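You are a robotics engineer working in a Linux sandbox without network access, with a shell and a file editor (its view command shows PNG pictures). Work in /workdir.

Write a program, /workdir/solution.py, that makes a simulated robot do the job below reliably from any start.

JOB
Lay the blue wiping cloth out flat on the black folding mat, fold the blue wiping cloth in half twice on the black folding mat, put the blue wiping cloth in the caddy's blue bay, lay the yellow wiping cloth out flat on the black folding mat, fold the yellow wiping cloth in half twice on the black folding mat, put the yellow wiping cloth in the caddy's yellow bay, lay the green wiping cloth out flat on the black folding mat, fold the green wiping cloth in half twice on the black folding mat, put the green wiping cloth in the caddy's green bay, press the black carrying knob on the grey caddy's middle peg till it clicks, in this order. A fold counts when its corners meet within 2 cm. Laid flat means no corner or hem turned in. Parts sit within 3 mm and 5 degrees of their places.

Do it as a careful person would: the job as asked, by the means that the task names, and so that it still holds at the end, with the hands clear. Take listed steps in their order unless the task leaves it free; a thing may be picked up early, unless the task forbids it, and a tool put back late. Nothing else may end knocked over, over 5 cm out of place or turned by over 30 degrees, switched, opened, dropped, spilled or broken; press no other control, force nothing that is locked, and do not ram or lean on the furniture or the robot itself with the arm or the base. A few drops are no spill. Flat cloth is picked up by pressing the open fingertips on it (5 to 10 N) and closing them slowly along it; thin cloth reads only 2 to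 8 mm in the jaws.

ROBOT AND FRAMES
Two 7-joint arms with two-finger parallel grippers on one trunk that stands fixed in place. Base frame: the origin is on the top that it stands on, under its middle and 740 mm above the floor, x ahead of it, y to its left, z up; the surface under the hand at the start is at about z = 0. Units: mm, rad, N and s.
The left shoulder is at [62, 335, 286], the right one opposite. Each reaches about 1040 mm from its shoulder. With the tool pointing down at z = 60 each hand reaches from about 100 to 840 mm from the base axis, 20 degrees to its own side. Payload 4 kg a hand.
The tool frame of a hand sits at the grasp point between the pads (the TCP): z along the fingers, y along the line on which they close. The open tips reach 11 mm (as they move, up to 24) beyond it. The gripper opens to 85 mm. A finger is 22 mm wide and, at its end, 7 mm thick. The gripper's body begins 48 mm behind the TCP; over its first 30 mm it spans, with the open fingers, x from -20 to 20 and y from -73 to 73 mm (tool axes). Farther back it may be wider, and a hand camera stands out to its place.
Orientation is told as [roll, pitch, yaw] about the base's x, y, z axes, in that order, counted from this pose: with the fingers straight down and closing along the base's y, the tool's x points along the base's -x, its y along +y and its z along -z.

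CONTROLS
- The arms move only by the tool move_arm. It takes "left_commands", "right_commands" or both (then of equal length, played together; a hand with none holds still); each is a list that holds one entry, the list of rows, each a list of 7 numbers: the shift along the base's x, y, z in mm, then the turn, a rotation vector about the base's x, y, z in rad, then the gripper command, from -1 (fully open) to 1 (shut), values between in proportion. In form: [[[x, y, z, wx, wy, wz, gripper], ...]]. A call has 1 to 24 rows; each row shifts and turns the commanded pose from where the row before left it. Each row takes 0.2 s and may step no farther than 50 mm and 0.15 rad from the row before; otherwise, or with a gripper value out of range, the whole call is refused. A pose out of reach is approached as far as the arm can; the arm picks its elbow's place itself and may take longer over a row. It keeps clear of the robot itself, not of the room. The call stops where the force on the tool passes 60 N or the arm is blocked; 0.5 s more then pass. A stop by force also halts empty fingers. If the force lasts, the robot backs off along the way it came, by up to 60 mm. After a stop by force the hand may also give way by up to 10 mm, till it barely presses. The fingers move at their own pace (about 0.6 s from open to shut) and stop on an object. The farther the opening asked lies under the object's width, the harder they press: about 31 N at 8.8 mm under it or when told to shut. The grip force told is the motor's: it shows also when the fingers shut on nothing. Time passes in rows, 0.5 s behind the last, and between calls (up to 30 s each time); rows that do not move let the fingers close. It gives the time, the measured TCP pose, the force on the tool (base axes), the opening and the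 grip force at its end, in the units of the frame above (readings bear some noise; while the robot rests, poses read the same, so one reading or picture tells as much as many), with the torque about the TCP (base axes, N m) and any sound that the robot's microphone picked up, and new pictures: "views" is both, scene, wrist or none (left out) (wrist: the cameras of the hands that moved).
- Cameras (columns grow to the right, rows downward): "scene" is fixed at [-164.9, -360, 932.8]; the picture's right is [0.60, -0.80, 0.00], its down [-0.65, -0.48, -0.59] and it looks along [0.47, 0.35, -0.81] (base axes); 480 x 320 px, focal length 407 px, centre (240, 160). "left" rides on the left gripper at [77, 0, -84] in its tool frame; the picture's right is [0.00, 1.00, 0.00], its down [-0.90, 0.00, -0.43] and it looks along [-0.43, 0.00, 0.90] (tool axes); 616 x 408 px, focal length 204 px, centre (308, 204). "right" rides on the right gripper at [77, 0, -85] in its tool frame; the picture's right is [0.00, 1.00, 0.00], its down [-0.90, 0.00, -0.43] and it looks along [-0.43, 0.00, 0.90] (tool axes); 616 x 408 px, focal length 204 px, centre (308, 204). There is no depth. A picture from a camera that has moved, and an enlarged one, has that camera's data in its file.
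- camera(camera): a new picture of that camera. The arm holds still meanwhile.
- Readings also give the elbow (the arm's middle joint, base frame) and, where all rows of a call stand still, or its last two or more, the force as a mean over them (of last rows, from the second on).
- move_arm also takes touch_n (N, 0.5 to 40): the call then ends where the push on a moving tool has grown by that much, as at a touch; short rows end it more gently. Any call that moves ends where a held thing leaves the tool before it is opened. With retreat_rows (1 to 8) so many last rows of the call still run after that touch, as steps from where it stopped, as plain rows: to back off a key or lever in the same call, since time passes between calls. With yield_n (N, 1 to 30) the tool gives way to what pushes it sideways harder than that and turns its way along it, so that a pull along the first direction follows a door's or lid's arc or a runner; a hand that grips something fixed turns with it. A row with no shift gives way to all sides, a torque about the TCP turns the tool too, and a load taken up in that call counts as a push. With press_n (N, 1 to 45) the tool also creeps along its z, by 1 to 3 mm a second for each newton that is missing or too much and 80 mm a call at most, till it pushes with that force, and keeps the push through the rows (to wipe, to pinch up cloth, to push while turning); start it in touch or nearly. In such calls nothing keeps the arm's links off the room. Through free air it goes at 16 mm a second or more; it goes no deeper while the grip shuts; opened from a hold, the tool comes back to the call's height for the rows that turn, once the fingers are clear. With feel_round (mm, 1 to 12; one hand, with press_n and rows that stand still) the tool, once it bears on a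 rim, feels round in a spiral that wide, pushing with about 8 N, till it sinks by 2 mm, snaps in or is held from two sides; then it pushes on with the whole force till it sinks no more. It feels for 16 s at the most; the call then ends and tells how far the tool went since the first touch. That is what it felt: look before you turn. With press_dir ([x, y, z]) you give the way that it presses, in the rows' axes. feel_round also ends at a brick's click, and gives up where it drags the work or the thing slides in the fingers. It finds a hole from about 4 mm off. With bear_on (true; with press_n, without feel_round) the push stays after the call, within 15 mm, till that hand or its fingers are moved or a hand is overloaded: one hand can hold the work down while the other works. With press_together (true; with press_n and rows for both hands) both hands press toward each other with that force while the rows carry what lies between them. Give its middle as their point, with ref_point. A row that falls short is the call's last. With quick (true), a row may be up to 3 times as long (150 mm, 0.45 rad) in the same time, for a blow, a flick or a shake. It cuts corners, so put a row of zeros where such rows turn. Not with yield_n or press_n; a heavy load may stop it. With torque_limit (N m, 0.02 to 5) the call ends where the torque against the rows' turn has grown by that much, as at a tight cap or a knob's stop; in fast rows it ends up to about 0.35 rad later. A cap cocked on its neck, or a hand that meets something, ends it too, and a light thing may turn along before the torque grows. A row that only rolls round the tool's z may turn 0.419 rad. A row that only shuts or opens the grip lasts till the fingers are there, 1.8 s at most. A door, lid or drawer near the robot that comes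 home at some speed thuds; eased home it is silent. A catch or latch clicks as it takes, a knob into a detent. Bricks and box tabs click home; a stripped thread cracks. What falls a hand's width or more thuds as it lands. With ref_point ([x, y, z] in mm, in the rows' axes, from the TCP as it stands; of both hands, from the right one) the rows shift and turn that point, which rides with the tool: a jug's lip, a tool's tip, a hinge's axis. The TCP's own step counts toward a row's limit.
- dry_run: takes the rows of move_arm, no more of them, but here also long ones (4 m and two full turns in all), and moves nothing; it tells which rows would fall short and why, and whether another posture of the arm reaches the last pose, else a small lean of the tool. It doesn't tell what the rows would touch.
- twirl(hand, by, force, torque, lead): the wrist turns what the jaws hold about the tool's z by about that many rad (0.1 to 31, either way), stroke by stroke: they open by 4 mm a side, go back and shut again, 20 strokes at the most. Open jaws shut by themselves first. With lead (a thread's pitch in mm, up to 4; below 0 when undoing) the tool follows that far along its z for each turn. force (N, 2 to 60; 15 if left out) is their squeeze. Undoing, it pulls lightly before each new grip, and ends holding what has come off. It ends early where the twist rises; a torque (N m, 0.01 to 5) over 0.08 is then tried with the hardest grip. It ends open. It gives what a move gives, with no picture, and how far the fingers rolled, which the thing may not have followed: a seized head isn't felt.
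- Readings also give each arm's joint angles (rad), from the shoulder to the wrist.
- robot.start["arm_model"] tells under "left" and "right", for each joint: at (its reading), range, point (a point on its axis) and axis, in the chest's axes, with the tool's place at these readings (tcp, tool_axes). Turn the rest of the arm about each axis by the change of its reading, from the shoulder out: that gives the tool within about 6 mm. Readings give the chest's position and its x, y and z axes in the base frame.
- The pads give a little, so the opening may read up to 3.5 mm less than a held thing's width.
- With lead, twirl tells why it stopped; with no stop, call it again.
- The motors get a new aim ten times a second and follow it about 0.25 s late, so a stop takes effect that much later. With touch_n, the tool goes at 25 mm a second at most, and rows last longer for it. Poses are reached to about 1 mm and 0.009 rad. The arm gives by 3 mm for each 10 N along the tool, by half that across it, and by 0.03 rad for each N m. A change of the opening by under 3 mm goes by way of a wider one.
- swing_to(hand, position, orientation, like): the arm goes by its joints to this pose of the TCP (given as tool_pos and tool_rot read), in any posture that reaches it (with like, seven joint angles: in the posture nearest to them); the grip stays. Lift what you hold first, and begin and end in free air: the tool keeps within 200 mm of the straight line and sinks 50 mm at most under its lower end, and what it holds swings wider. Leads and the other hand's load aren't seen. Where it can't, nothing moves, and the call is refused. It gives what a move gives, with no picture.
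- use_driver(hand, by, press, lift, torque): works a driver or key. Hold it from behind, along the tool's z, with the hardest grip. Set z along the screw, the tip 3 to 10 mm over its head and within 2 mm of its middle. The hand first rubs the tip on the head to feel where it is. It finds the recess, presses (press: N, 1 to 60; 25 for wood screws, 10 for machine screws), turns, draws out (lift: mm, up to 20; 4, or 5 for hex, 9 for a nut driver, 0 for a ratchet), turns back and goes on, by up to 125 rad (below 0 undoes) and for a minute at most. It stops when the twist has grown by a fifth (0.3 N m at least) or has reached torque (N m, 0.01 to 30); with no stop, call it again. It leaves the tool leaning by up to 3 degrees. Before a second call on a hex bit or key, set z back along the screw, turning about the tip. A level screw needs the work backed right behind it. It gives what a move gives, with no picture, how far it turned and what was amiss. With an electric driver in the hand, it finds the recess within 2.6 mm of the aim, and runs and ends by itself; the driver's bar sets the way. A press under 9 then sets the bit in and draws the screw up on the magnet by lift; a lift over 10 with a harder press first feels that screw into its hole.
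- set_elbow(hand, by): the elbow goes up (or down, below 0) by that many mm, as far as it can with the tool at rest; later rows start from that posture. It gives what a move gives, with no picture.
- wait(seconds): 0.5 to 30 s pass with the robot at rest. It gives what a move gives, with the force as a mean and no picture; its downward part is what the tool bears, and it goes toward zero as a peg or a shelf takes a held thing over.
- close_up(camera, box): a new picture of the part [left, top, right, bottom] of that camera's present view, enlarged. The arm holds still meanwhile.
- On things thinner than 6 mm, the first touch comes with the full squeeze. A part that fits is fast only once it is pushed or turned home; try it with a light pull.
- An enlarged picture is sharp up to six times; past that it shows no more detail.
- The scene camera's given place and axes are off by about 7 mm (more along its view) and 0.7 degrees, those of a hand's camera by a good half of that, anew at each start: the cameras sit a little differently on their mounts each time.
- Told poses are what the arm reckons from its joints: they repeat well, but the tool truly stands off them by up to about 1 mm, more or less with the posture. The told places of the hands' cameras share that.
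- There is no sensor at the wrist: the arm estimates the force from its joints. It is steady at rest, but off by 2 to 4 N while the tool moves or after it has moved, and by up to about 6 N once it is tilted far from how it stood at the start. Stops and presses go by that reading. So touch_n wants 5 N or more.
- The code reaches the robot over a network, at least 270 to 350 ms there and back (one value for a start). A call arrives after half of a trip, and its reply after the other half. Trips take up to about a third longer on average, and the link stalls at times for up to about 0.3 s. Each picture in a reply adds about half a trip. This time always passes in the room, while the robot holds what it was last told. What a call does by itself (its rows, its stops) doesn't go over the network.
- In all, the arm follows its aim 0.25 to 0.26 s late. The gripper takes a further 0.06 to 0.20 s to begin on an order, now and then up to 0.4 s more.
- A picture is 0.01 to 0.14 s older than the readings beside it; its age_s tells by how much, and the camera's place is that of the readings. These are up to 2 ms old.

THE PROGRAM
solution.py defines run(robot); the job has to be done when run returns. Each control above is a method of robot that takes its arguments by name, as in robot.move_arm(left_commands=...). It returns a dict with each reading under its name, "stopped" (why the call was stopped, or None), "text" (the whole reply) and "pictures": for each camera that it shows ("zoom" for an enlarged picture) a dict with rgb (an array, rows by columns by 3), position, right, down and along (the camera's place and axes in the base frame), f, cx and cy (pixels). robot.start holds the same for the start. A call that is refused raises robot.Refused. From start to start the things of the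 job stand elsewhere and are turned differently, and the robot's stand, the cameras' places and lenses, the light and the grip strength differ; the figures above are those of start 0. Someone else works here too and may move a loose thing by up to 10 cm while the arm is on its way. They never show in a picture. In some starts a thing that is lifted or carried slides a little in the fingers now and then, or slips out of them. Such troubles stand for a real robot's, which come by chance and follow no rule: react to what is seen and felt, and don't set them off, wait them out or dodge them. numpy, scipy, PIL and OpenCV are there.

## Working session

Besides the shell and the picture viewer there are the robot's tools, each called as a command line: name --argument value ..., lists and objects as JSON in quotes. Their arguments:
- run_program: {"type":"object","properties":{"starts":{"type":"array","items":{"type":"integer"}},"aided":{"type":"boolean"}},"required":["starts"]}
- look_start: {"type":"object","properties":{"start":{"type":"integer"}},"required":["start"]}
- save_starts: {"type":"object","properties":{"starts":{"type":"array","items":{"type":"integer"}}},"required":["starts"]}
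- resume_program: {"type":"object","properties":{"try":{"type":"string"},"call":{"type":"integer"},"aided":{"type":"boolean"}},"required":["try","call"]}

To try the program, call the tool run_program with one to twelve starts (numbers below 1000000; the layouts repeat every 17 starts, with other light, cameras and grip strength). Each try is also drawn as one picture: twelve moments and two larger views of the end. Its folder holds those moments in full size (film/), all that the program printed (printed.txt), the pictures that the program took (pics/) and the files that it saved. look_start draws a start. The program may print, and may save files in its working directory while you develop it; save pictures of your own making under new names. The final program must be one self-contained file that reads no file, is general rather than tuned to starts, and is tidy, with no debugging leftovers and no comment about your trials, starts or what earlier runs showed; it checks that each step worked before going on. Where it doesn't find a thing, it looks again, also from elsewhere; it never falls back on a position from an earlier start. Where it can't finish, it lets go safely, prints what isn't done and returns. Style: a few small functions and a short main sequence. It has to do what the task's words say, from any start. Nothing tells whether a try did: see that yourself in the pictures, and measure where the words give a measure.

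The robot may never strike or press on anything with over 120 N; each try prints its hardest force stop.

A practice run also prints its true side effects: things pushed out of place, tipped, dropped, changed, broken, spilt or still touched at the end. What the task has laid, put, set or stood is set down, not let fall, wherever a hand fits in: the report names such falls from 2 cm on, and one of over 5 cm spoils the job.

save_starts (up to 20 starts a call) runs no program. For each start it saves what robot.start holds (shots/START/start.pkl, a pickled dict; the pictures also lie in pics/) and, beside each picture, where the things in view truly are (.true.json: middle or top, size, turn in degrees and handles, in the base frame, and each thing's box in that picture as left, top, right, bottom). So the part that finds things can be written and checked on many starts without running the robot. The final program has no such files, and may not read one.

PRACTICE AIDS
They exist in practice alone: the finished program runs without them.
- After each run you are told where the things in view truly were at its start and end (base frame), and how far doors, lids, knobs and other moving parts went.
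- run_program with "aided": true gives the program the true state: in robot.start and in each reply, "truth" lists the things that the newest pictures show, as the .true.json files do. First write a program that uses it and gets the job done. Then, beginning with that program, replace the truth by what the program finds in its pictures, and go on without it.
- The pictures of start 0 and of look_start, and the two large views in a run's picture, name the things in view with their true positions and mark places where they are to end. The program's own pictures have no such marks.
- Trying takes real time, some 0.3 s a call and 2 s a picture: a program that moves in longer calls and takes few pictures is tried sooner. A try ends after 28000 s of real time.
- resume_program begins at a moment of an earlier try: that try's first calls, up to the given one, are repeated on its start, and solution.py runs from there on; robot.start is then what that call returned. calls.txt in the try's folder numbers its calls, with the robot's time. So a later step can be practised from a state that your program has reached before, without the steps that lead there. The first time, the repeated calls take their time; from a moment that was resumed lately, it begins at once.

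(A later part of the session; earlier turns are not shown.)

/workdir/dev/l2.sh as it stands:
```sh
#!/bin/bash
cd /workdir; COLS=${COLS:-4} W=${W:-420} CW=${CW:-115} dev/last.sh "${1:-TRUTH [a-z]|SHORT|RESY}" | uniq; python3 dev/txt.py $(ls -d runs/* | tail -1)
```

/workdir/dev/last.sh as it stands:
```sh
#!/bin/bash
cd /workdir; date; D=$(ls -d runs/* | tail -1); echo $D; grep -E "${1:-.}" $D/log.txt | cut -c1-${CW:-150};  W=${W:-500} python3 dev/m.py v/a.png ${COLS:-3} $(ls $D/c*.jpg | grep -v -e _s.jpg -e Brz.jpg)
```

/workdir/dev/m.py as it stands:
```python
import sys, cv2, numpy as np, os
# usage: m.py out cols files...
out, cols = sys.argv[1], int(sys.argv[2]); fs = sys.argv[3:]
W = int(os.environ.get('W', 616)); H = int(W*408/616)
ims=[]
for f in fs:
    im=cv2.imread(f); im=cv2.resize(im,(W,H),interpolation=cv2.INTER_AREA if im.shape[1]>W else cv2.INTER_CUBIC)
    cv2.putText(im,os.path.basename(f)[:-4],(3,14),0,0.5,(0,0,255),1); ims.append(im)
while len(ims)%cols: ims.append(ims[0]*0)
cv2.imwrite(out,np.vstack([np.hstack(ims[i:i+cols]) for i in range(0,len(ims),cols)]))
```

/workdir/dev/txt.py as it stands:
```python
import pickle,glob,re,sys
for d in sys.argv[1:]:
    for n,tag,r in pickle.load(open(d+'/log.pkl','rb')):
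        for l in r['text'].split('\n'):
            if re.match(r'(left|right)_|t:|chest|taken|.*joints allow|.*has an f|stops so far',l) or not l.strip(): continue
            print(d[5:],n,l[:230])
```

resume_program --try "018_start5" --call 90 --aided true

```text
start 5: the program ran to its end; ended at 284 s after 26 calls; force stops 0; side effects: none; picture: runs/021_start5/film.png
truly, at the start (base frame, mm): blue wiping cloth middle [339.0, -49.0, 17.0], its own corners [[345.0, 41.0, 3.0], [382.0, -77.0, 3.0], [373.0, -162.0, 11.0], [297.0, -19.0, 4.0]], 42% lying open; black folding mat top [360.0, -95.0, 2.0], turned -90.0 degrees; caddy's blue bay top [278.0, 166.0, 4.0], turned -90.0 degrees; yellow wiping cloth middle [246.0, -372.0, 23.0], its own corners [[181.0, -368.0, 5.0], [192.0, -438.0, 6.0], [364.0, -379.0, 1.0], [238.0, -269.0, 1.0]], 33% lying open; caddy's yellow bay top [278.0, 331.0, 4.0], turned -90.0 degrees; green wiping cloth middle [506.0, -396.0, 17.0], its own corners [[432.0, -331.0, 23.0], [527.0, -343.0, 1.0], [599.0, -369.0, 1.0], [562.0, -504.0, 7.0]], 36% lying open; caddy's green bay top [443.0, 166.0, 4.0], turned -90.0 degrees; black carrying knob middle [405.0, 313.0, 29.0], turned -152.0 degrees; grey caddy middle [360.0, 248.0, 27.0], turned -90.0 degrees; glove box middle [670.0, 140.0, 30.0], turned -93.0 degrees; swab box middle [670.0, -70.0, 23.0], turned -91.0 degrees; hand paste tin middle [670.0, -260.0, 30.0], turned -90.0 degrees
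truly, at the end (base frame, mm): blue wiping cloth middle [286.0, 171.0, 12.0], its own corners [[238.0, 111.0, 5.0], [255.0, 114.0, 6.0], [223.0, 110.0, 10.0], [225.0, 118.0, 9.0]], 25% lying open; caddy's blue bay top [278.0, 166.0, 4.0], turned -90.0 degrees; yellow wiping cloth middle [246.0, -372.0, 23.0], its own corners [[181.0, -368.0, 5.0], [192.0, -438.0, 6.0], [364.0, -379.0, 1.0], [238.0, -269.0, 1.0]], 33% lying open; caddy's yellow bay top [278.0, 331.0, 4.0], turned -90.0 degrees; green wiping cloth middle [506.0, -396.0, 17.0], its own corners [[432.0, -331.0, 23.0], [527.0, -343.0, 1.0], [599.0, -369.0, 1.0], [562.0, -504.0, 7.0]], 36% lying open; caddy's green bay top [443.0, 166.0, 4.0], turned -90.0 degrees; black carrying knob middle [405.0, 313.0, 29.0], turned -152.0 degrees; grey caddy middle [360.0, 248.0, 27.0], turned -90.0 degrees; hairnet box middle [670.0, -460.0, 35.0], turned -87.0 degrees; hand paste tin middle [670.0, -260.0, 30.0], turned -90.0 degrees; glove box middle [670.0, 140.0, 30.0], turned -93.0 degrees; swab box middle [670.0, -70.0, 23.0], turned -91.0 degrees
```

```bash
cd /workdir; COLS=3 W=500 dev/l2.sh 'TRUTH [a-z]|SHORT|RESY|REFU|F=\[[^]]*, [4-9]\.[0-9]\]'
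```

```text
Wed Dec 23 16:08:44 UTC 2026
runs/021_start5
#5 [50] t=220.3 l p=[371.0, -34.9, 28.7] yaw=4.73 F=[1.3, -1.6, 7.0] o=2.4 ff=36.0 j7=-1.944 el=[253, 134, 604] 
#5 [50] t=220.3 r p=[373.1, -132.6, 28.6] yaw=-4.69 F=[-0.3, 0.1, 8.9] o=7.2 ff=6.0 j7=-1.953 el=[306, -289, 624] 
   TRUTH up [[373, -144, 17], [369, -153, 40], [360, -144, 19], [359, -136, 17]] 0.09 top 140.0 [369.0, -86.0, 75.0
   TRUTH down [[318, -146, 3], [340, -155, 5], [322, -151, 8], [320, -143, 10]] 0.25 top 35.0 [375.0, -87.0, 8.0] {
   TRUTH fold2 [[317, -146, 3], [338, -155, 5], [320, -152, 8], [318, -143, 10]] 0.27 top 34.0 [376.0, -89.0, 6.0] 
#17 [127] t=264.6 l p=[411.0, -89.8, 29.2] yaw=1.59 F=[3.4, 1.0, 5.9] o=7.2 ff=13.8 j7=0.616 el=[279, 95, 558] 
   TRUTH up [[392, -144, 58], [390, -142, 64], [384, -152, 69], [377, -136, 59]] 0.08 top 182.0 [391.0, -87.0, 116.
   TRUTH down [[238, 111, 5], [255, 114, 6], [223, 108, 10], [225, 118, 9]] 0.23 top 35.0 [282.0, 171.0, 11.0] {}
   TRUTH bay [[238, 111, 5], [255, 114, 6], [223, 110, 10], [225, 118, 9]] 0.25 top 34.0 [286.0, 171.0, 12.0] {}
```

View /workdir/v/a.png

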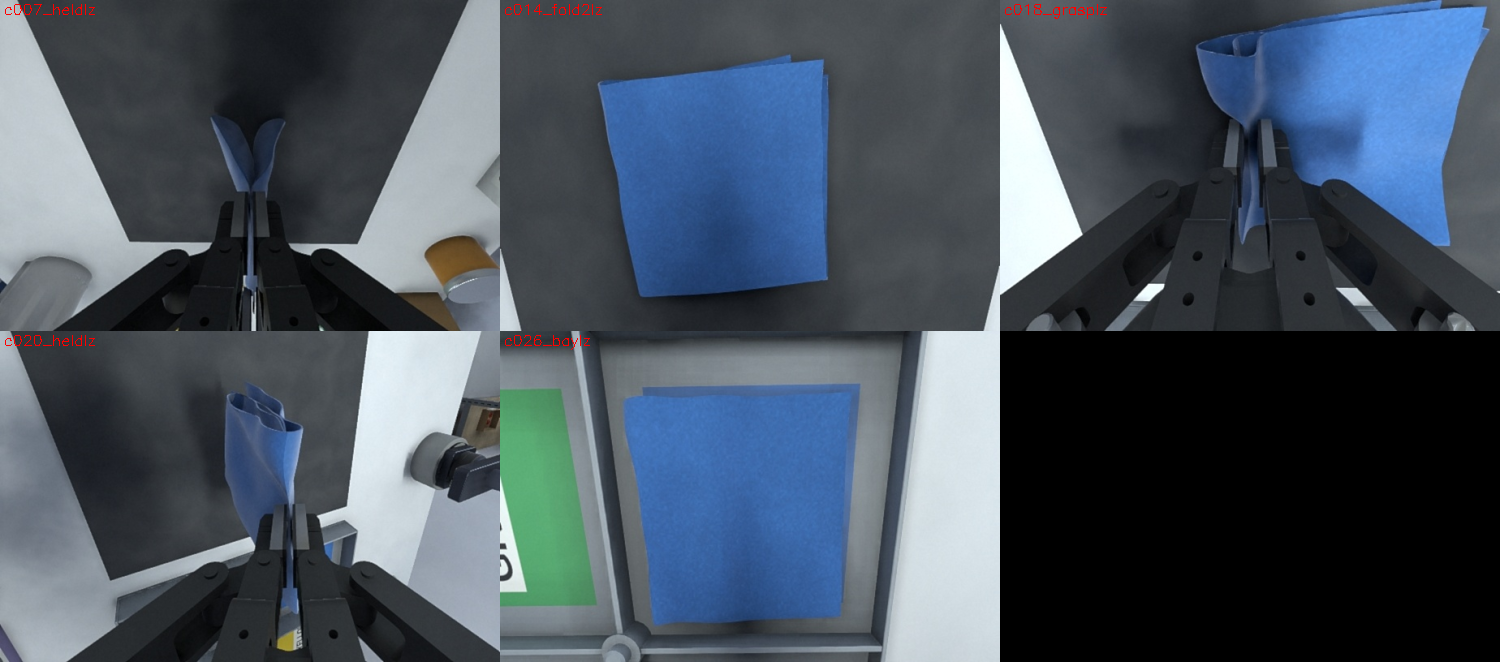

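```bash
cd /workdir && ls && cat dev/base.py
```

```text
dev
pics
runs
shots
solution.py
start0
v
import time, pickle, json
import numpy as np, cv2
from scipy.spatial.transform import Rotation as Rot
R0 = np.diag([-1., 1., -1.])
SH = {'left': np.array([62., 335.]), 'right': np.array([62., -335.])}
SG = {'left': 1, 'right': -1}
HANDS=('left','right')
def gcmd(mm): return float(np.clip(1-2*mm/85.,-1,1))
def unit(v): v=np.asarray(v,float); return v/np.linalg.norm(v)
def ang(v): return float(np.arctan2(v[1],v[0]))
def dirv(a): return np.array([np.cos(a),np.sin(a)])
def frame(q):
    """q = x,y,z,yaw,leanx,leany,gap ; lean: fingers point toward this horizontal direction"""
    return Rot.from_rotvec([q[5],-q[4],0])*Rot.from_euler('z',q[3])
def yaw_in(h,p,yaw):
    az=ang(np.asarray(p[:2])-SH[h]); s=SG[h]
    return az+s*((s*(yaw-az))%(2*np.pi))
class Rig:
    def __init__(s, robot):
        s.robot = robot; s.last = robot.start; s.any=robot.start
        s.t0 = time.time(); s.log = []; s.f=open('log.txt','w'); s.n=0
        s.q={}
        for h in HANDS:
            r=s.last; est=ang(s.pos(h)[:2]-SH[h])+SG[h]*(np.pi-r[h+'_joint angles'][6])
            s.q[h]=np.array([*s.meas(h,est),0 if r[h+'_finger_force']>3 else r[h+'_opening']])
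    def meas(s,h,est):
        r=s.last; R=Rot.from_euler('xyz',r[h+'_tool_rot'])
        z=R.apply([0,0,-1.]); a=np.arccos(min(1,-z[2])); l=z[:2]/max(np.linalg.norm(z[:2]),1e-9)*a
        yaw=(Rot.from_rotvec([l[1],-l[0],0]).inv()*R).as_rotvec()[2]
        return np.array([*s.pos(h),yaw+2*np.pi*np.round((est-yaw)/2/np.pi),*l])
    def p(s,*a): print(*a,file=s.f,flush=True)
    def pos(s, h): return np.array(s.last[h+'_tool_pos'], float)
    def note(s, r, tag=''):
        s.n+=1; s.any=r
        if 'left_tool_pos' in r: s.last = r
        r2=dict(r); r2['pictures']={}
        for c,pic in (r.get('pictures') or {}).items():
            cv2.imwrite(f'c{s.n:03d}_{tag}.jpg',pic['rgb'][:,:,::-1],[1,95]); r2['pictures'][c]={k:v for k,v in pic.items() if k!='rgb'}
        s.log.append((s.n,tag, r2))
        return r
    def show(s, h):
        r = s.last
        s.p(f"#{s.n} [{time.time()-s.t0:.0f}] t={r['t']} {h[0]} p={r[h+'_tool_pos']} yaw={s.q[h][3]:.2f} F={r[h+'_contact_force']} o={r[h+'_opening']} ff={r[h+'_finger_force']} j7={r[h+'_joint angles'][6]} el={[int(x) for x in r[h+'_elbow']]} {(r['stopped'] or '')[:110]}")
    def to(s,h,xy=None,z=None,yaw=None,lean=None,gap=None,base=None):
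        q=(s.q[h] if base is None else base).copy()
        if xy is not None: q[:2]=xy[:2]
        if z is not None: q[2]=z
        if yaw is not None: q[3]=yaw
        if lean is not None: q[4:6]=lean
        if gap is not None: q[6]=gap
        return q
    def go(s, paths, step=45., n=None, **kw):
        """paths: hand -> list of poses (same number per hand)"""
        paths={h:([v] if isinstance(v,np.ndarray) and v.ndim==1 else list(v)) for h,v in paths.items()}
        seq={h:[] for h in paths}; prev={h:s.q[h] for h in paths}
        for i in range(len(next(iter(paths.values())))):
            m=n or 1
            for h in paths:
                d=paths[h][i]-prev[h]
                m=max(m,int(np.ceil(np.linalg.norm(d[:3])/step)),int(np.ceil((abs(d[3])+np.linalg.norm(d[4:6]))/(0.4 if kw.get('quick') else 0.135))))
            for h in paths:
                seq[h]+=[prev[h]+(paths[h][i]-prev[h])*k/m for k in range(1,m+1)]; prev[h]=paths[h][i]
        rows={}
        for h in paths:
            Q=[s.q[h]]+seq[h]
            rows[h]=[[*map(float,b[:3]-a[:3]),*map(float,(frame(b)*frame(a).inv()).as_rotvec()),gcmd(b[6])] for a,b in zip(Q,Q[1:])]
        N=len(rows[h])
        for i in range(0,N,24):
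            r = s.note(s.robot.move_arm(**{h+'_commands': [v[i:i+24]] for h,v in rows.items()}, **kw))
            for h in paths: s.q[h]=seq[h][min(N,i+24)-1].copy()
            if r['stopped']: break
        for h in paths:
            e=np.linalg.norm(s.q[h][:3]-s.pos(h))
            if e>8 and 'press_n' not in kw and not r['stopped']: s.p('SHORT',h,round(e),r[h+'_joint angles'])
            if r['stopped'] or 'press_n' in kw or e>5: s.q[h][:3]=s.pos(h)
            m=s.meas(h,s.q[h][3])
            if np.abs(m[3:]-s.q[h][3:6]).max()>0.04: s.q[h][3:6]=m[3:]; s.p('RESYNC rot',h)
            if 'press_n' in kw: s.q[h][2]-=0.3*kw['press_n']
            s.show(h)
        return r
    def cam(s, c, tag=''):
        return s.note(s.robot.camera(camera=c), tag+c[0])['pictures'][c]
    def zoom(s, c, box, tag=''):
        return s.note(s.robot.close_up(camera=c, box=[int(x) for x in box]), tag+c[0]+'z')['pictures']['zoom']
    def campose(s,c):
        if c=='scene': return s.scene
        R=Rot.from_euler('xyz',s.last[c+'_tool_rot']).as_matrix()@R0
        return dict(position=s.pos(c)+R@[77,0,-85],right=R@[0,1,0],down=R@[-.903,0,-.43],along=R@[-.43,0,.903],f=204,cx=308,cy=204)
    def zoomat(s,c,P,rad,tag=''):
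        if c=='scene' and not hasattr(s,'scene'): s.scene=s.robot.start.get('pictures',{}).get('scene') or s.cam('scene')
        k=s.campose(c); d=np.asarray(P,float)-k['position']; z=d@k['along']
        u=k['cx']+k['f']*(d@k['right'])/z; v=k['cy']+k['f']*(d@k['down'])/z; r=min(k['f']*rad/z,k['cy'])
        u=np.clip(u,1.5*r,2*k['cx']-1.5*r); v=np.clip(v,r,2*k['cy']-r)
        return s.zoom(c,[u-1.5*r,v-r,u+1.5*r,v+r],tag)
    def tr(s,name='blue',tag=''):
        for t in s.any.get('truth') or []:
            if t['name'].startswith(name):
                if 'own_corners' in t: s.p('   TRUTH',tag,[[int(x) for x in c] for c in t['own_corners']],t['lies_open'],'top',t['top_z'],t['centre'],{k:v for k,v in t.items() if k not in('name','centre','corners','own_corners','top_z','lies_open')})
                return t
    def save(s):
        pickle.dump(s.log, open('log.pkl','wb'))
def pick_yaw(g,h,p,u,pref=None):
    """closing line along u; returns feasible yaw nearest to pref"""
    pref=g.q[h][3] if pref is None else pref
    az=ang(np.asarray(p[:2])-SH[h])
    c=[yaw_in(h,p,ang(u)-np.pi/2+k*np.pi) for k in (0,1)]
    c=[y for y in c if 0.15<abs(y-az)<2*np.pi-0.15]
    return min(c,key=lambda y:abs(y-pref))
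def pinch(g, spec, gap=40., z0=2., force=7, keep=0.):
    """spec: hand -> (xy of TCP, u inward, yaw)"""
    g.go({h:[g.to(h,xy=p,z=max(g.q[h][2],110) if 0 else 110,yaw=y,lean=(0,0),gap=gap),g.to(h,xy=p,z=z0+27,yaw=y,lean=(0,0),gap=gap)] for h,(p,u,y) in spec.items()})
    g.go({h:g.q[h] for h in spec},n=3,press_n=force)
    g.go({h:[g.to(h,xy=g.q[h][:2]+u*(keep*gap/2+0.5),gap=0)] for h,(p,u,y) in spec.items()},n=8,press_n=force)
def swing(g,h,xy,z,yaw):
    az=ang(np.asarray(xy[:2])-SH[h]); s=SG[h]
    like=[-s*az,0.4,0,1.6,0,1.2,np.pi-s*(yaw-az)]
    try:
        g.note(g.robot.swing_to(hand=h,position=[float(xy[0]),float(xy[1]),float(z)],orientation=[0,0,float((yaw+np.pi)%(2*np.pi)-np.pi)],like=like))
        g.q[h][:6]=[xy[0],xy[1],z,yaw,0,0]; g.show(h); g.p('  joints',g.last[h+'_joint angles'])
    except g.robot.Refused as e: g.p('REFUSED',e)
def over(g,h,P,z=330,yaw=None,shift=0.):
    """pose with the camera straight above P"""
    yaw=SG[h]*np.pi/2 if yaw is None else yaw
    return g.to(h,xy=np.asarray(P[:2])+dirv(yaw)*(77-shift),z=z,yaw=yaw,lean=(0,0),gap=85)
def park(g,h,mat):
    return g.to(h,xy=(mat[0]+60,170 if h=='left' else -380),z=230,yaw=SG[h]*0.8,lean=(0,0),gap=85)
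def view(g,mat,P,tag,name,rad=180,stereo=False):
    g.go({'left':park(g,'left',mat),'right':over(g,'right',P,shift=45)},quick=True,step=90)
    g.zoomat('right',[*P[:2],0],rad,tag); g.tr(name,tag)
    if stereo:
        g.go({'right':g.to('right',xy=g.q['right'][:2]+[70,0])}); g.zoomat('right',[*P[:2],0],rad,tag+'B')
def pinch(g, spec, gap=46., z0=2., force=7, keep=1.):
    """spec: hand -> (xy of TCP, u inward, yaw)"""
    g.go({h:g.to(h,xy=p,z=110,yaw=y,lean=(0,0),gap=gap) for h,(p,u,y) in spec.items()},quick=True,step=80)
    g.go({h:g.to(h,z=z0+25) for h in spec},step=30)
    g.go({h:[g.q[h],g.to(h,xy=g.q[h][:2]+u*(keep*gap/4+1),gap=gap/2),g.to(h,xy=g.q[h][:2]+u*(keep*gap/2+2),gap=0)] for h,(p,u,y) in spec.items()},n=4,press_n=force)

def pressdrag(g,h,a,b,yaw,z0=2.,force=6,step=8):
    g.go({h:[g.to(h,z=max(70,g.q[h][2])),g.to(h,xy=a,z=70,yaw=yaw,lean=(0,0),gap=0)]},quick=True,step=80)
    g.go({h:g.to(h,z=z0+27)},step=20)
    g.go({h:[g.q[h],g.q[h],g.to(h,xy=b)]},step=step,press_n=force)
    g.go({h:g.to(h,z=70)})
def park(g,h,mat):
    return g.to(h,xy=(mat[0]+60,170 if h=='left' else -380),z=230,yaw=SG[h]*0.8,lean=(0,0),gap=85)
def view(g,mat,P,tag,name,rad=180,stereo=False):
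    g.go({'left':park(g,'left',mat),'right':over(g,'right',P,shift=45)},quick=True,step=90)
    g.zoomat('right',[*P[:2],0],rad,tag); g.tr(name,tag)
    if stereo:
        g.go({'right':g.to('right',xy=g.q['right'][:2]+[70,0])}); g.zoomat('right',[*P[:2],0],rad,tag+'B')
def pinch(g, spec, gap=46., z0=2., force=7, keep=1.):
    g.go({h:g.to(h,xy=p,z=110,yaw=y,lean=(0,0),gap=gap) for h,(p,u,y) in spec.items()},quick=True,step=80)
    g.go({h:g.to(h,z=z0+25) for h in spec},step=30)
    g.go({h:[g.q[h],g.to(h,xy=g.q[h][:2]+u*(keep*gap/4+1),gap=gap/2),g.to(h,xy=g.q[h][:2]+u*(keep*gap/2+2),gap=0)] for h,(p,u,y) in spec.items()},n=4,press_n=force)
def corners(g,name,pairs,inset=18,gap=44,**kw):
    t=g.tr(name); C=np.array(t['own_corners'])[:,:2]; spec={}
    for h,i in pairs.items():
        u=unit(unit(C[(i+1)%4]-C[i])+unit(C[i-1]-C[i])); p=C[i]+u*inset; spec[h]=(p,u,pick_yaw(g,h,p,u,0))
    pinch(g,spec,gap=gap,**kw); return spec
def drape(g,hs,base,d,drop,zend=34,step=20,lift=20):
    """base: hand-> xy of touch-down of the hem, d: drag direction"""
    W=[(-10,drop+25+lift),(15,drop+18),(drop*.55,drop*.72+20),(drop*.85,drop*.35+22),(drop+3,zend)]
    g.go({h:g.to(h,xy=base[h]+d*W[0][0],z=W[0][1]) for h in hs},step=30)
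    g.go({h:[g.to(h,xy=base[h]+d*a,z=z) for a,z in W[1:]] for h in hs},step=step)
def letgo(g,hs,gap=40):
    g.go({h:[g.to(h,gap=gap,z=g.q[h][2]+1),g.to(h,gap=gap,z=110)] for h in hs},n=4)
def drape(g,hs,base,d,drop,zend=34,step=20,lean=0.):
    W=[(-25,drop+42),(25,drop+18),(drop*.6+10,drop*.7+20),(drop*.9+10,drop*.35+22),(drop+18,zend)]
    g.go({h:g.to(h,xy=base[h]+d*W[0][0],z=W[0][1]) for h in hs},step=20)
    g.go({h:[g.to(h,xy=base[h]+d*a,z=z,lean=g.q[h][4:6]-d*lean*(k/3)) for k,(a,z) in enumerate(W[1:])] for h in hs},step=step)
```

```bash
cd /workdir && cat dev/e14.py && echo ------- && cat dev/e16.py && echo ------ && cat dev/vis.py && cat dev/l2.sh && cat dev/data.py && nproc && free -g
```

```text
def run(robot):
    g = Rig(robot)
    try:
        g.cam('scene'); mat=np.array(g.tr('black fold')['top']); name='blue'
        swing(g,'left',(mat[0]+60,170),280,0.8); swing(g,'right',(mat[0]+60,-330),300,-0.8)
        T=mat[:2]+np.array([[1,1],[1,-1],[-1,-1],[-1,1]])*122.5+[10,5]
        for k in range(7):
            g.cam('scene'); C=np.array(g.tr(name,'sq')['own_corners'])[:,:2]
            E=T-C; out=np.array([unit(c-C.mean(0)) for c in C]); sc=(E*out).sum(1)+0.5*np.linalg.norm(E,axis=1); i=np.argmax(sc)
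            if np.linalg.norm(E,axis=1).max()<7: break
            p=C[i]-out[i]*22
            pressdrag(g,'right',p,p+E[i],-1.0,step=12)
        view(g,mat,mat,'flat',name)
        C=np.array(g.tr(name)['own_corners'])[:,:2]
        a=(C[2]+C[3])/2; b=(C[0]+C[1])/2; e=unit(b-a); u=np.array([-e[1],e[0]])
        pinch(g,{'left':(a+e*20,u,ang(e)),'right':(b-e*20,u,ang(e))},gap=44,keep=-0.09)
        g.go({h:g.to(h,z=150) for h in HANDS},step=15); g.tr(name,'up');  g.zoomat('left',g.pos('left')-[0,0,50],100,'held')
        drape(g,HANDS,{h:g.q[h][:2]-u*65 for h in HANDS},u,100); g.tr(name,'down'); letgo(g,HANDS)
        view(g,mat,mat,'fold1',name)
        g.go({'right':park(g,'right',mat)},quick=True,step=90)
    finally:
        g.save()
-------
def axis(q): return frame(q).apply([0,0,-1.])
def tipto(g,h,xy,z,lean,**k):
    q=g.to(h,xy=xy,z=z,lean=lean,**k); q[:3]-=24*axis(q); return q
def tip(g,h): return g.q[h][:3]+24*axis(g.q[h])
def withdraw(g,hs,gap):
    P={}
    for h in hs:
        a=g.to(h,gap=gap); a[2]+=3; b=a.copy(); b[:3]-=axis(a)*35; c=b.copy(); c[2]+=60; P[h]=[a,b,c]
    g.go(P,n=3)
def run(robot):
    g = Rig(robot)
    try:
        g.cam('scene'); mat=np.array([360,-95,2.]); name='blue'
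        t=g.tr(name); m=np.array(t['centre'][:2]); e=dirv(0.022); u=np.array([-e[1],e[0]])
        def held(): g.tr(name,'up');  g.zoomat('left',g.pos('left')-[0,0,50],100,'held')
        def top(tag,P):
            h='left'; q=over(g,h,P,z=200,yaw=1.57); swing(g,h,q[:2],200,1.57); g.go({h:q}); g.zoomat(h,[*P[:2],0],100,tag); return g.tr(name,tag)
        for h in HANDS: swing(g,h,m+SG[h]*u*130,150,ang(e)+SG[h]*1.5*np.pi)
        L={h:-SG[h]*u*0.2 for h in HANDS}; B={h:m+SG[h]*u*47 for h in HANDS}
        g.go({h:[tipto(g,h,m+SG[h]*u*70,90,L[h],gap=50),tipto(g,h,B[h],40,L[h],gap=50),tipto(g,h,B[h],8,L[h],gap=50)] for h in HANDS},step=25)
        g.go({h:[g.q[h],g.to(h,xy=g.q[h][:2]+e*.5,gap=25),g.to(h,xy=g.q[h][:2],gap=0)] for h in HANDS},n=4,press_n=7)
        g.go({h:tipto(g,h,B[h],125,L[h]) for h in HANDS},step=15); held()
        g.go({h:[tipto(g,h,B[h]+e*a,z,L[h]-e*l) for a,z,l in ((-90,120,0),(-40,95,.2),(5,68,.5),(35,36,.8),(52,15,.9))] for h in HANDS},step=20); g.tr(name,'down')
        withdraw(g,HANDS,18)
        g.go({h:g.to(h,xy=m+SG[h]*u*130,z=150,lean=(0,0)) for h in HANDS})
        swing(g,'right',(mat[0]+60,-380),230,-0.8)
        t=top('fold2',mat); m=np.array(t['centre'][:2]); bay=np.array([278,166.]); X=np.array([1.,0]); h='left'
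        pinch(g,{h:(m+e*56,-e,ang(e)+1.57)},gap=44,keep=1,z0=6)
        g.zoomat(h,g.pos(h),70,'grasp')
        g.go({h:[tipto(g,h,m+e*35,60,-e*.3),tipto(g,h,m+e*20,170,-e*.5)]},step=15); held()
        g.go({h:tipto(g,h,bay-X*60,180,-X*.5,yaw=1.57)},step=25)
        g.go({h:[tipto(g,h,bay+X*a,z,-X*l) for a,z,l in ((-45,125,.5),(-15,95,0.5),(15,62,0.5),(33,32,0.45),(38,16,.4))]},step=15); g.tr(name,'down')
        withdraw(g,[h],20)
        top('bay',bay)
    finally:
        g.save()
------
import numpy as np, cv2
from scipy.ndimage import gaussian_filter1d
SIDE = 245.0
HUES = {'blue': (195, 240), 'yellow': (40, 70), 'green': (105, 165)}
def unit(v): v=np.asarray(v,float); return v/max(np.linalg.norm(v),1e-9)
def cross(a,b): return a[...,0]*b[...,1]-a[...,1]*b[...,0]
def project(pic, points):
    d = points - np.asarray(pic['position'])
    depth = np.maximum(d @ pic['along'], 1.0)
    return np.stack([pic['cx'] + pic['f'] * (d @ pic['right']) / depth,
                     pic['cy'] + pic['f'] * (d @ pic['down']) / depth], -1)
class Plan:
    """A picture redrawn on a level plane, one pixel to the millimetre."""
    def __init__(self, pic, centre, half=260, z=3.0):
        self.origin = np.asarray(centre[:2], float) - half
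        x, y = np.meshgrid(*(o + np.arange(2 * half) for o in self.origin))
        uv = project(pic, np.dstack([x, y, np.full_like(x, z)])).astype(np.float32)
        rows, cols = pic['rgb'].shape[:2]
        self.seen = ((uv >= 0) & (uv <= (cols - 1, rows - 1))).all(2)
        rgb = cv2.remap(np.asarray(pic['rgb'], np.float32), uv - 0.5, None, cv2.INTER_LINEAR, borderMode=cv2.BORDER_REPLICATE)
        rgb = cv2.GaussianBlur(rgb, (0, 0), 0.6)
        grey = self.seen & (np.ptp(rgb, axis=2) < 0.3 * rgb.max(2))
        cast = np.median(rgb[grey] / (rgb[grey].mean(1, keepdims=True) + 1), axis=0) if grey.any() else 1.0
        self.rgb = (rgb / cast).astype(np.float32)
        self.hue, self.saturation, self.value = cv2.split(cv2.cvtColor(self.rgb, cv2.COLOR_RGB2HSV))
    def coloured(self, colour):
        low, high = HUES[colour]
        return self.seen & (self.hue > low) & (self.hue < high) & (self.saturation > 0.28) & (self.saturation*self.value>14)
    def outlines(self, mask, least):
        mask = cv2.morphologyEx(mask.astype(np.uint8), cv2.MORPH_CLOSE, np.ones((3, 3), np.uint8))
        found = cv2.findContours(mask, cv2.RETR_EXTERNAL, cv2.CHAIN_APPROX_NONE)[0]
        found = sorted((c for c in found if cv2.contourArea(c) > least), key=cv2.contourArea, reverse=True)
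        return [c[:, 0] + self.origin for c in found]
def resample(ring):
    ring = gaussian_filter1d(ring, 1.0, axis=0, mode='wrap')
    if cross(ring, np.roll(ring, -1, 0)).sum() < 0: ring = ring[::-1]
    closed = np.vstack([ring, ring[:1]])
    along = np.r_[0, np.cumsum(np.linalg.norm(np.diff(closed, axis=0), axis=1))]
    return np.column_stack([np.interp(np.arange(along[-1]), along, closed[:, k]) for k in (0, 1)])
def line(points):
    middle = points.mean(0)
    way = np.linalg.svd(points - middle)[2][0]
    way = way*np.sign(way @ (points[-1] - points[0]))
    return middle, way, np.abs(cross(points - middle, way)).max()
def cands(plan, ring):
    n=len(ring)
    a=np.roll(ring,-8,0)-ring; b=ring-np.roll(ring,8,0)
    turn=np.arctan2(cross(b,a),(a*b).sum(1))
    mask=np.zeros(plan.value.shape,np.uint8); cv2.fillPoly(mask,[np.round(ring-plan.origin).astype(np.int32)],1)
    inner=cv2.erode(mask,np.ones((7,7),np.uint8))>0
    lv=np.log(plan.rgb+15); m=cv2.erode(mask,np.ones((3,3),np.uint8)).astype(np.float32)[...,None]
    bl=lambda s:cv2.GaussianBlur(lv*m,(0,0),s)/(cv2.GaussianBlur(m,(0,0),s)[...,None]+1e-6)
    rough=np.abs(bl(1.2)-bl(4)).max(2)*inner
    yy,xx=np.nonzero(inner); P=np.c_[xx,yy]+plan.origin; rv=rough[inner]
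    out=[]
    for i in range(n):
        if turn[i]>0.6 and turn[i]>=turn.take(range(i-9,i+10),mode='wrap').max():
            (p,u,e1),(q,v,e2)=[line(ring.take(i+s*np.arange(3,22),0,mode='wrap')) for s in (1,-1)]
            if abs(cross(u,v))<0.1: continue
            tip=p+u*cross(q-p,v)/cross(u,v)
            angle=np.degrees(np.arccos(u@v)); blunt=np.linalg.norm(ring-tip,axis=1).min()
            runs=[]
            for s in (1,-1):
                t=np.abs(turn.take(i+s*np.arange(9,270),mode='wrap'))>0.42
                runs.append(9+(np.argmax(t) if t.any() else 261))
            near=np.linalg.norm(P-ring[i],axis=1)<42
            out.append(dict(i=i,p=tip if blunt<4 else ring[i],u=unit(u+v),angle=angle,blunt=blunt,bend=max(e1,e2),runs=runs,rough=np.percentile(rv[near],95) if near.any() else 1))
    return out,rough
#!/bin/bash
cd /workdir; COLS=${COLS:-4} W=${W:-420} CW=${CW:-115} dev/last.sh "${1:-TRUTH [a-z]|SHORT|RESY}" | uniq; python3 dev/txt.py $(ls -d runs/* | tail -1)
import pickle,glob,cv2,numpy as np,re
def views(pat,tagpat):
    for d in sorted(glob.glob(pat)):
        try: log=pickle.load(open(d+'/log.pkl','rb'))
        except Exception: continue
        for n,tag,r in log:
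            if re.search(tagpat,tag) and r['pictures']:
                pic=dict(next(iter(r['pictures'].values()))); pic['rgb']=cv2.imread(f'{d}/c{n:03d}_{tag}.jpg')[:,:,::-1]
                yield d,n,tag,pic,{t['name']:t for t in r.get('truth') or []}
def sheet(ims,cols,out='v/a.png'):
    while len(ims)%cols: ims.append(ims[0]*0)
    cv2.imwrite(out,np.vstack([np.hstack(ims[i:i+cols]) for i in range(0,len(ims),cols)]))
2
               total        used        free      shared  buff/cache   available
Mem:               3           0           3           0           0           3
Swap:              0           0           0
```

```bash
cd /workdir && ls shots/0 shots/0/pics 2>/dev/null; python3 - <<'E'
import json,glob
for s in (0,3,14):
    f=sorted(glob.glob(f'shots/{s}/**/*scene*.true.json',recursive=True))[0]
    d=json.load(open(f))
    for t in (d if isinstance(d,list) else d.get('things',d)):
        if s==0 or 'knob' in t['name'] or 'peg' in t['name']: print(s,json.dumps(t)[:520])
E
cat dev/last.sh dev/txt.py; grep -E "TRUTH" runs/021_start5/log.txt | cut -c1-150
```

```text
shots/0:
pics
start.pkl

shots/0/pics:
000_left.json
000_left.png
000_left.true.json
000_right.json
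000_right.png
000_right.true.json
000_scene.json
000_scene.png
000_scene.true.json
0 {"name": "blue wiping cloth", "centre": [311.0, -80.0, 17.0], "corners": [[391.0, -92.0, 23.0], [380.0, 11.0, 3.0], [204.0, -67.0, 11.0], [292.0, -200.0, 23.0]], "top_z": 48.0, "own_corners": [[380.0, 11.0, 3.0], [357.0, -106.0, 3.0], [292.0, -200.0, 23.0], [257.0, -50.0, 3.0]], "lies_open": 0.4, "box": [231, 162, 297, 231]}
0 {"name": "black folding mat", "top": [360.0, -95.0, 2.0], "size": [300.0, 332.0], "yaw": -90.0}
0 {"name": "caddy's blue bay", "top": [278.0, 166.0, 4.0], "size": [158.0, 158.0], "yaw": -90.0}
0 {"name": "yellow wiping cloth", "centre": [267.0, -376.0, 16.0], "corners": [[294.0, -452.0, 28.0], [356.0, -310.0, 15.0], [189.0, -277.0, 3.0], [252.0, -471.0, 14.0]], "top_z": 56.0, "own_corners": [[228.0, -382.0, 1.0], [260.0, -469.0, 2.0], [338.0, -311.0, 1.0], [189.0, -277.0, 3.0]], "lies_open": 0.41, "box": [308, 229, 392, 303]}
0 {"name": "caddy's yellow bay", "top": [278.0, 331.0, 4.0], "size": [158.0, 158.0], "yaw": -90.0}
0 {"name": "green wiping cloth", "centre": [505.0, -386.0, 14.0], "corners": [[596.0, -387.0, 1.0], [461.0, -294.0, 9.0], [393.0, -314.0, 1.0], [523.0, -507.0, 7.0]], "top_z": 50.0, "own_corners": [[393.0, -314.0, 1.0], [535.0, -343.0, 1.0], [596.0, -387.0, 1.0], [523.0, -507.0, 7.0]], "lies_open": 0.4, "box": [356, 178, 435, 227]}
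0 {"name": "caddy's green bay", "top": [443.0, 166.0, 4.0], "size": [158.0, 158.0], "yaw": -90.0}
0 {"name": "black carrying knob", "centre": [510.0, 359.0, 29.0], "size": [36.0, 35.0, 50.0], "yaw": -4.0, "tilt": 1, "foot_top_z": [4.0, 54.0], "box": [179, 69, 191, 87]}
0 {"name": "hand paste tin", "centre": [670.0, -260.0, 30.0], "size": [75.0, 75.0, 60.0], "yaw": -90.0, "tilt": 0, "foot_top_z": [0.0, 60.0], "box": [371, 120, 403, 153]}
0 {"name": "hairnet box", "centre": [670.0, -460.0, 35.0], "size": [140.0, 90.0, 70.0], "yaw": -87.0, "tilt": 0, "foot_top_z": [0.0, 70.0], "box": [420, 142, 480, 194]}
0 {"name": "glove box", "centre": [670.0, 140.0, 30.0], "size": [200.0, 100.0, 60.0], "yaw": -93.0, "tilt": 0, "foot_top_z": [0.0, 60.0], "box": [236, 50, 306, 108]}
0 {"name": "grey caddy", "centre": [360.0, 248.0, 27.0], "size": [332.0, 332.0, 54.0], "yaw": -90.0, "tilt": 0, "foot_top_z": [0.0, 54.0], "box": [99, 68, 259, 195]}
0 {"name": "swab box", "centre": [670.0, -70.0, 23.0], "size": [120.0, 70.0, 45.0], "yaw": -91.0, "tilt": 0, "foot_top_z": [0.0, 45.0], "box": [304, 89, 352, 130]}
3 {"name": "black carrying knob", "centre": [442.0, 233.0, 29.0], "size": [36.0, 35.0, 50.0], "yaw": 84.0, "tilt": 0, "foot_top_z": [4.0, 54.0], "box": [334, 125, 346, 141]}
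14 {"name": "black carrying knob", "centre": [490.0, 304.0, 26.0], "size": [36.0, 35.0, 50.0], "yaw": -108.0, "tilt": 5, "foot_top_z": [-1.0, 53.0], "box": [281, 89, 291, 105]}
#!/bin/bash
cd /workdir; date; D=$(ls -d runs/* | tail -1); echo $D; grep -E "${1:-.}" $D/log.txt | cut -c1-${CW:-150};  W=${W:-500} python3 dev/m.py v/a.png ${COLS:-3} $(ls $D/c*.jpg | grep -v -e _s.jpg -e Brz.jpg)
import pickle,glob,re,sys
for d in sys.argv[1:]:
    for n,tag,r in pickle.load(open(d+'/log.pkl','rb')):
        for l in r['text'].split('\n'):
            if re.match(r'(left|right)_|t:|chest|taken|.*joints allow|.*has an f|stops so far',l) or not l.strip(): continue
            print(d[5:],n,l[:230])
   TRUTH  [[496, -133, 7], [491, -140, 5], [247, -146, 10], [252, -139, 7]] 0.53 top 17.0 [370.0, -83.0, 5.0] {}
   TRUTH up [[373, -144, 17], [369, -153, 40], [360, -144, 19], [359, -136, 17]] 0.09 top 140.0 [369.0, -86.0, 75.0] {}
   TRUTH down [[318, -146, 3], [340, -155, 5], [322, -151, 8], [320, -143, 10]] 0.25 top 35.0 [375.0, -87.0, 8.0] {}
   TRUTH fold2 [[317, -146, 3], [338, -155, 5], [320, -152, 8], [318, -143, 10]] 0.27 top 34.0 [376.0, -89.0, 6.0] {}
   TRUTH up [[392, -144, 58], [390, -142, 64], [384, -152, 69], [377, -136, 59]] 0.08 top 182.0 [391.0, -87.0, 116.0] {}
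   TRUTH down [[238, 111, 5], [255, 114, 6], [223, 108, 10], [225, 118, 9]] 0.23 top 35.0 [282.0, 171.0, 11.0] {}
   TRUTH bay [[238, 111, 5], [255, 114, 6], [223, 110, 10], [225, 118, 9]] 0.25 top 34.0 [286.0, 171.0, 12.0] {}
```

```bash
cd /workdir && W=560 python3 dev/m.py v/a.png 3 start0/pics/000_scene.png shots/0/pics/000_left.png shots/3/pics/000_left.png shots/14/pics/000_left.png shots/7/pics/000_left.png shots/11/pics/000_left.png; python3 - <<'E'
import json,glob
for s in range(17):
    T={}
    for f in sorted(glob.glob(f'shots/{s}/pics/*.true.json')):
        d=json.load(open(f))
        for t in (d if isinstance(d,list) else d.get('things',d)): T[t['name']]=t
    k=T.get('black carrying knob',{}); c=T['grey caddy']
    print(s,k.get('centre'),k.get('tilt'),c['centre'],c['yaw'],T["caddy's blue bay"]['top'][:2],T["caddy's yellow bay"]['top'][:2],T["caddy's green bay"]['top'][:2],[ (n[:5],t['centre'][:2]) for n,t in T.items() if 'box' in n or 'tin' in n][:1])
E
```

```text
0 [510.0, 359.0, 29.0] 1 [360.0, 248.0, 27.0] -90.0 [278.0, 166.0] [278.0, 331.0] [443.0, 166.0] [('hand ', [670.0, -260.0])]
1 [480.0, 316.0, 29.0] 0 [360.0, 248.0, 27.0] -90.0 [278.0, 165.0] [278.0, 330.0] [443.0, 165.0] [('hand ', [670.0, -260.0])]
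2 [403.0, 284.0, 29.0] 0 [310.0, 248.0, 27.0] -90.0 [228.0, 165.0] [228.0, 330.0] [393.0, 165.0] [('hairn', [620.0, -460.0])]
3 [442.0, 233.0, 29.0] 0 [360.0, 248.0, 27.0] -90.0 [278.0, 165.0] [278.0, 330.0] [443.0, 165.0] [('glove', [670.0, 140.0])]
4 [472.0, 371.0, 29.0] 0 [360.0, 248.0, 27.0] -90.0 [278.0, 165.0] [278.0, 330.0] [443.0, 165.0] [('hairn', [670.0, -460.0])]
5 [405.0, 313.0, 29.0] 0 [360.0, 248.0, 27.0] -90.0 [278.0, 166.0] [278.0, 331.0] [443.0, 166.0] [('glove', [670.0, 140.0])]
6 [474.0, 357.0, 29.0] 0 [360.0, 248.0, 27.0] -90.0 [278.0, 165.0] [278.0, 330.0] [443.0, 165.0] [('glove', [670.0, 140.0])]
7 [475.0, 313.0, 29.0] 0 [360.0, 248.0, 27.0] -90.0 [278.0, 166.0] [278.0, 331.0] [443.0, 166.0] [('glove', [670.0, 140.0])]Traceback (most recent call last):
  File "<stdin>", line 8, in <module>
KeyError: "caddy's yellow bay"
```

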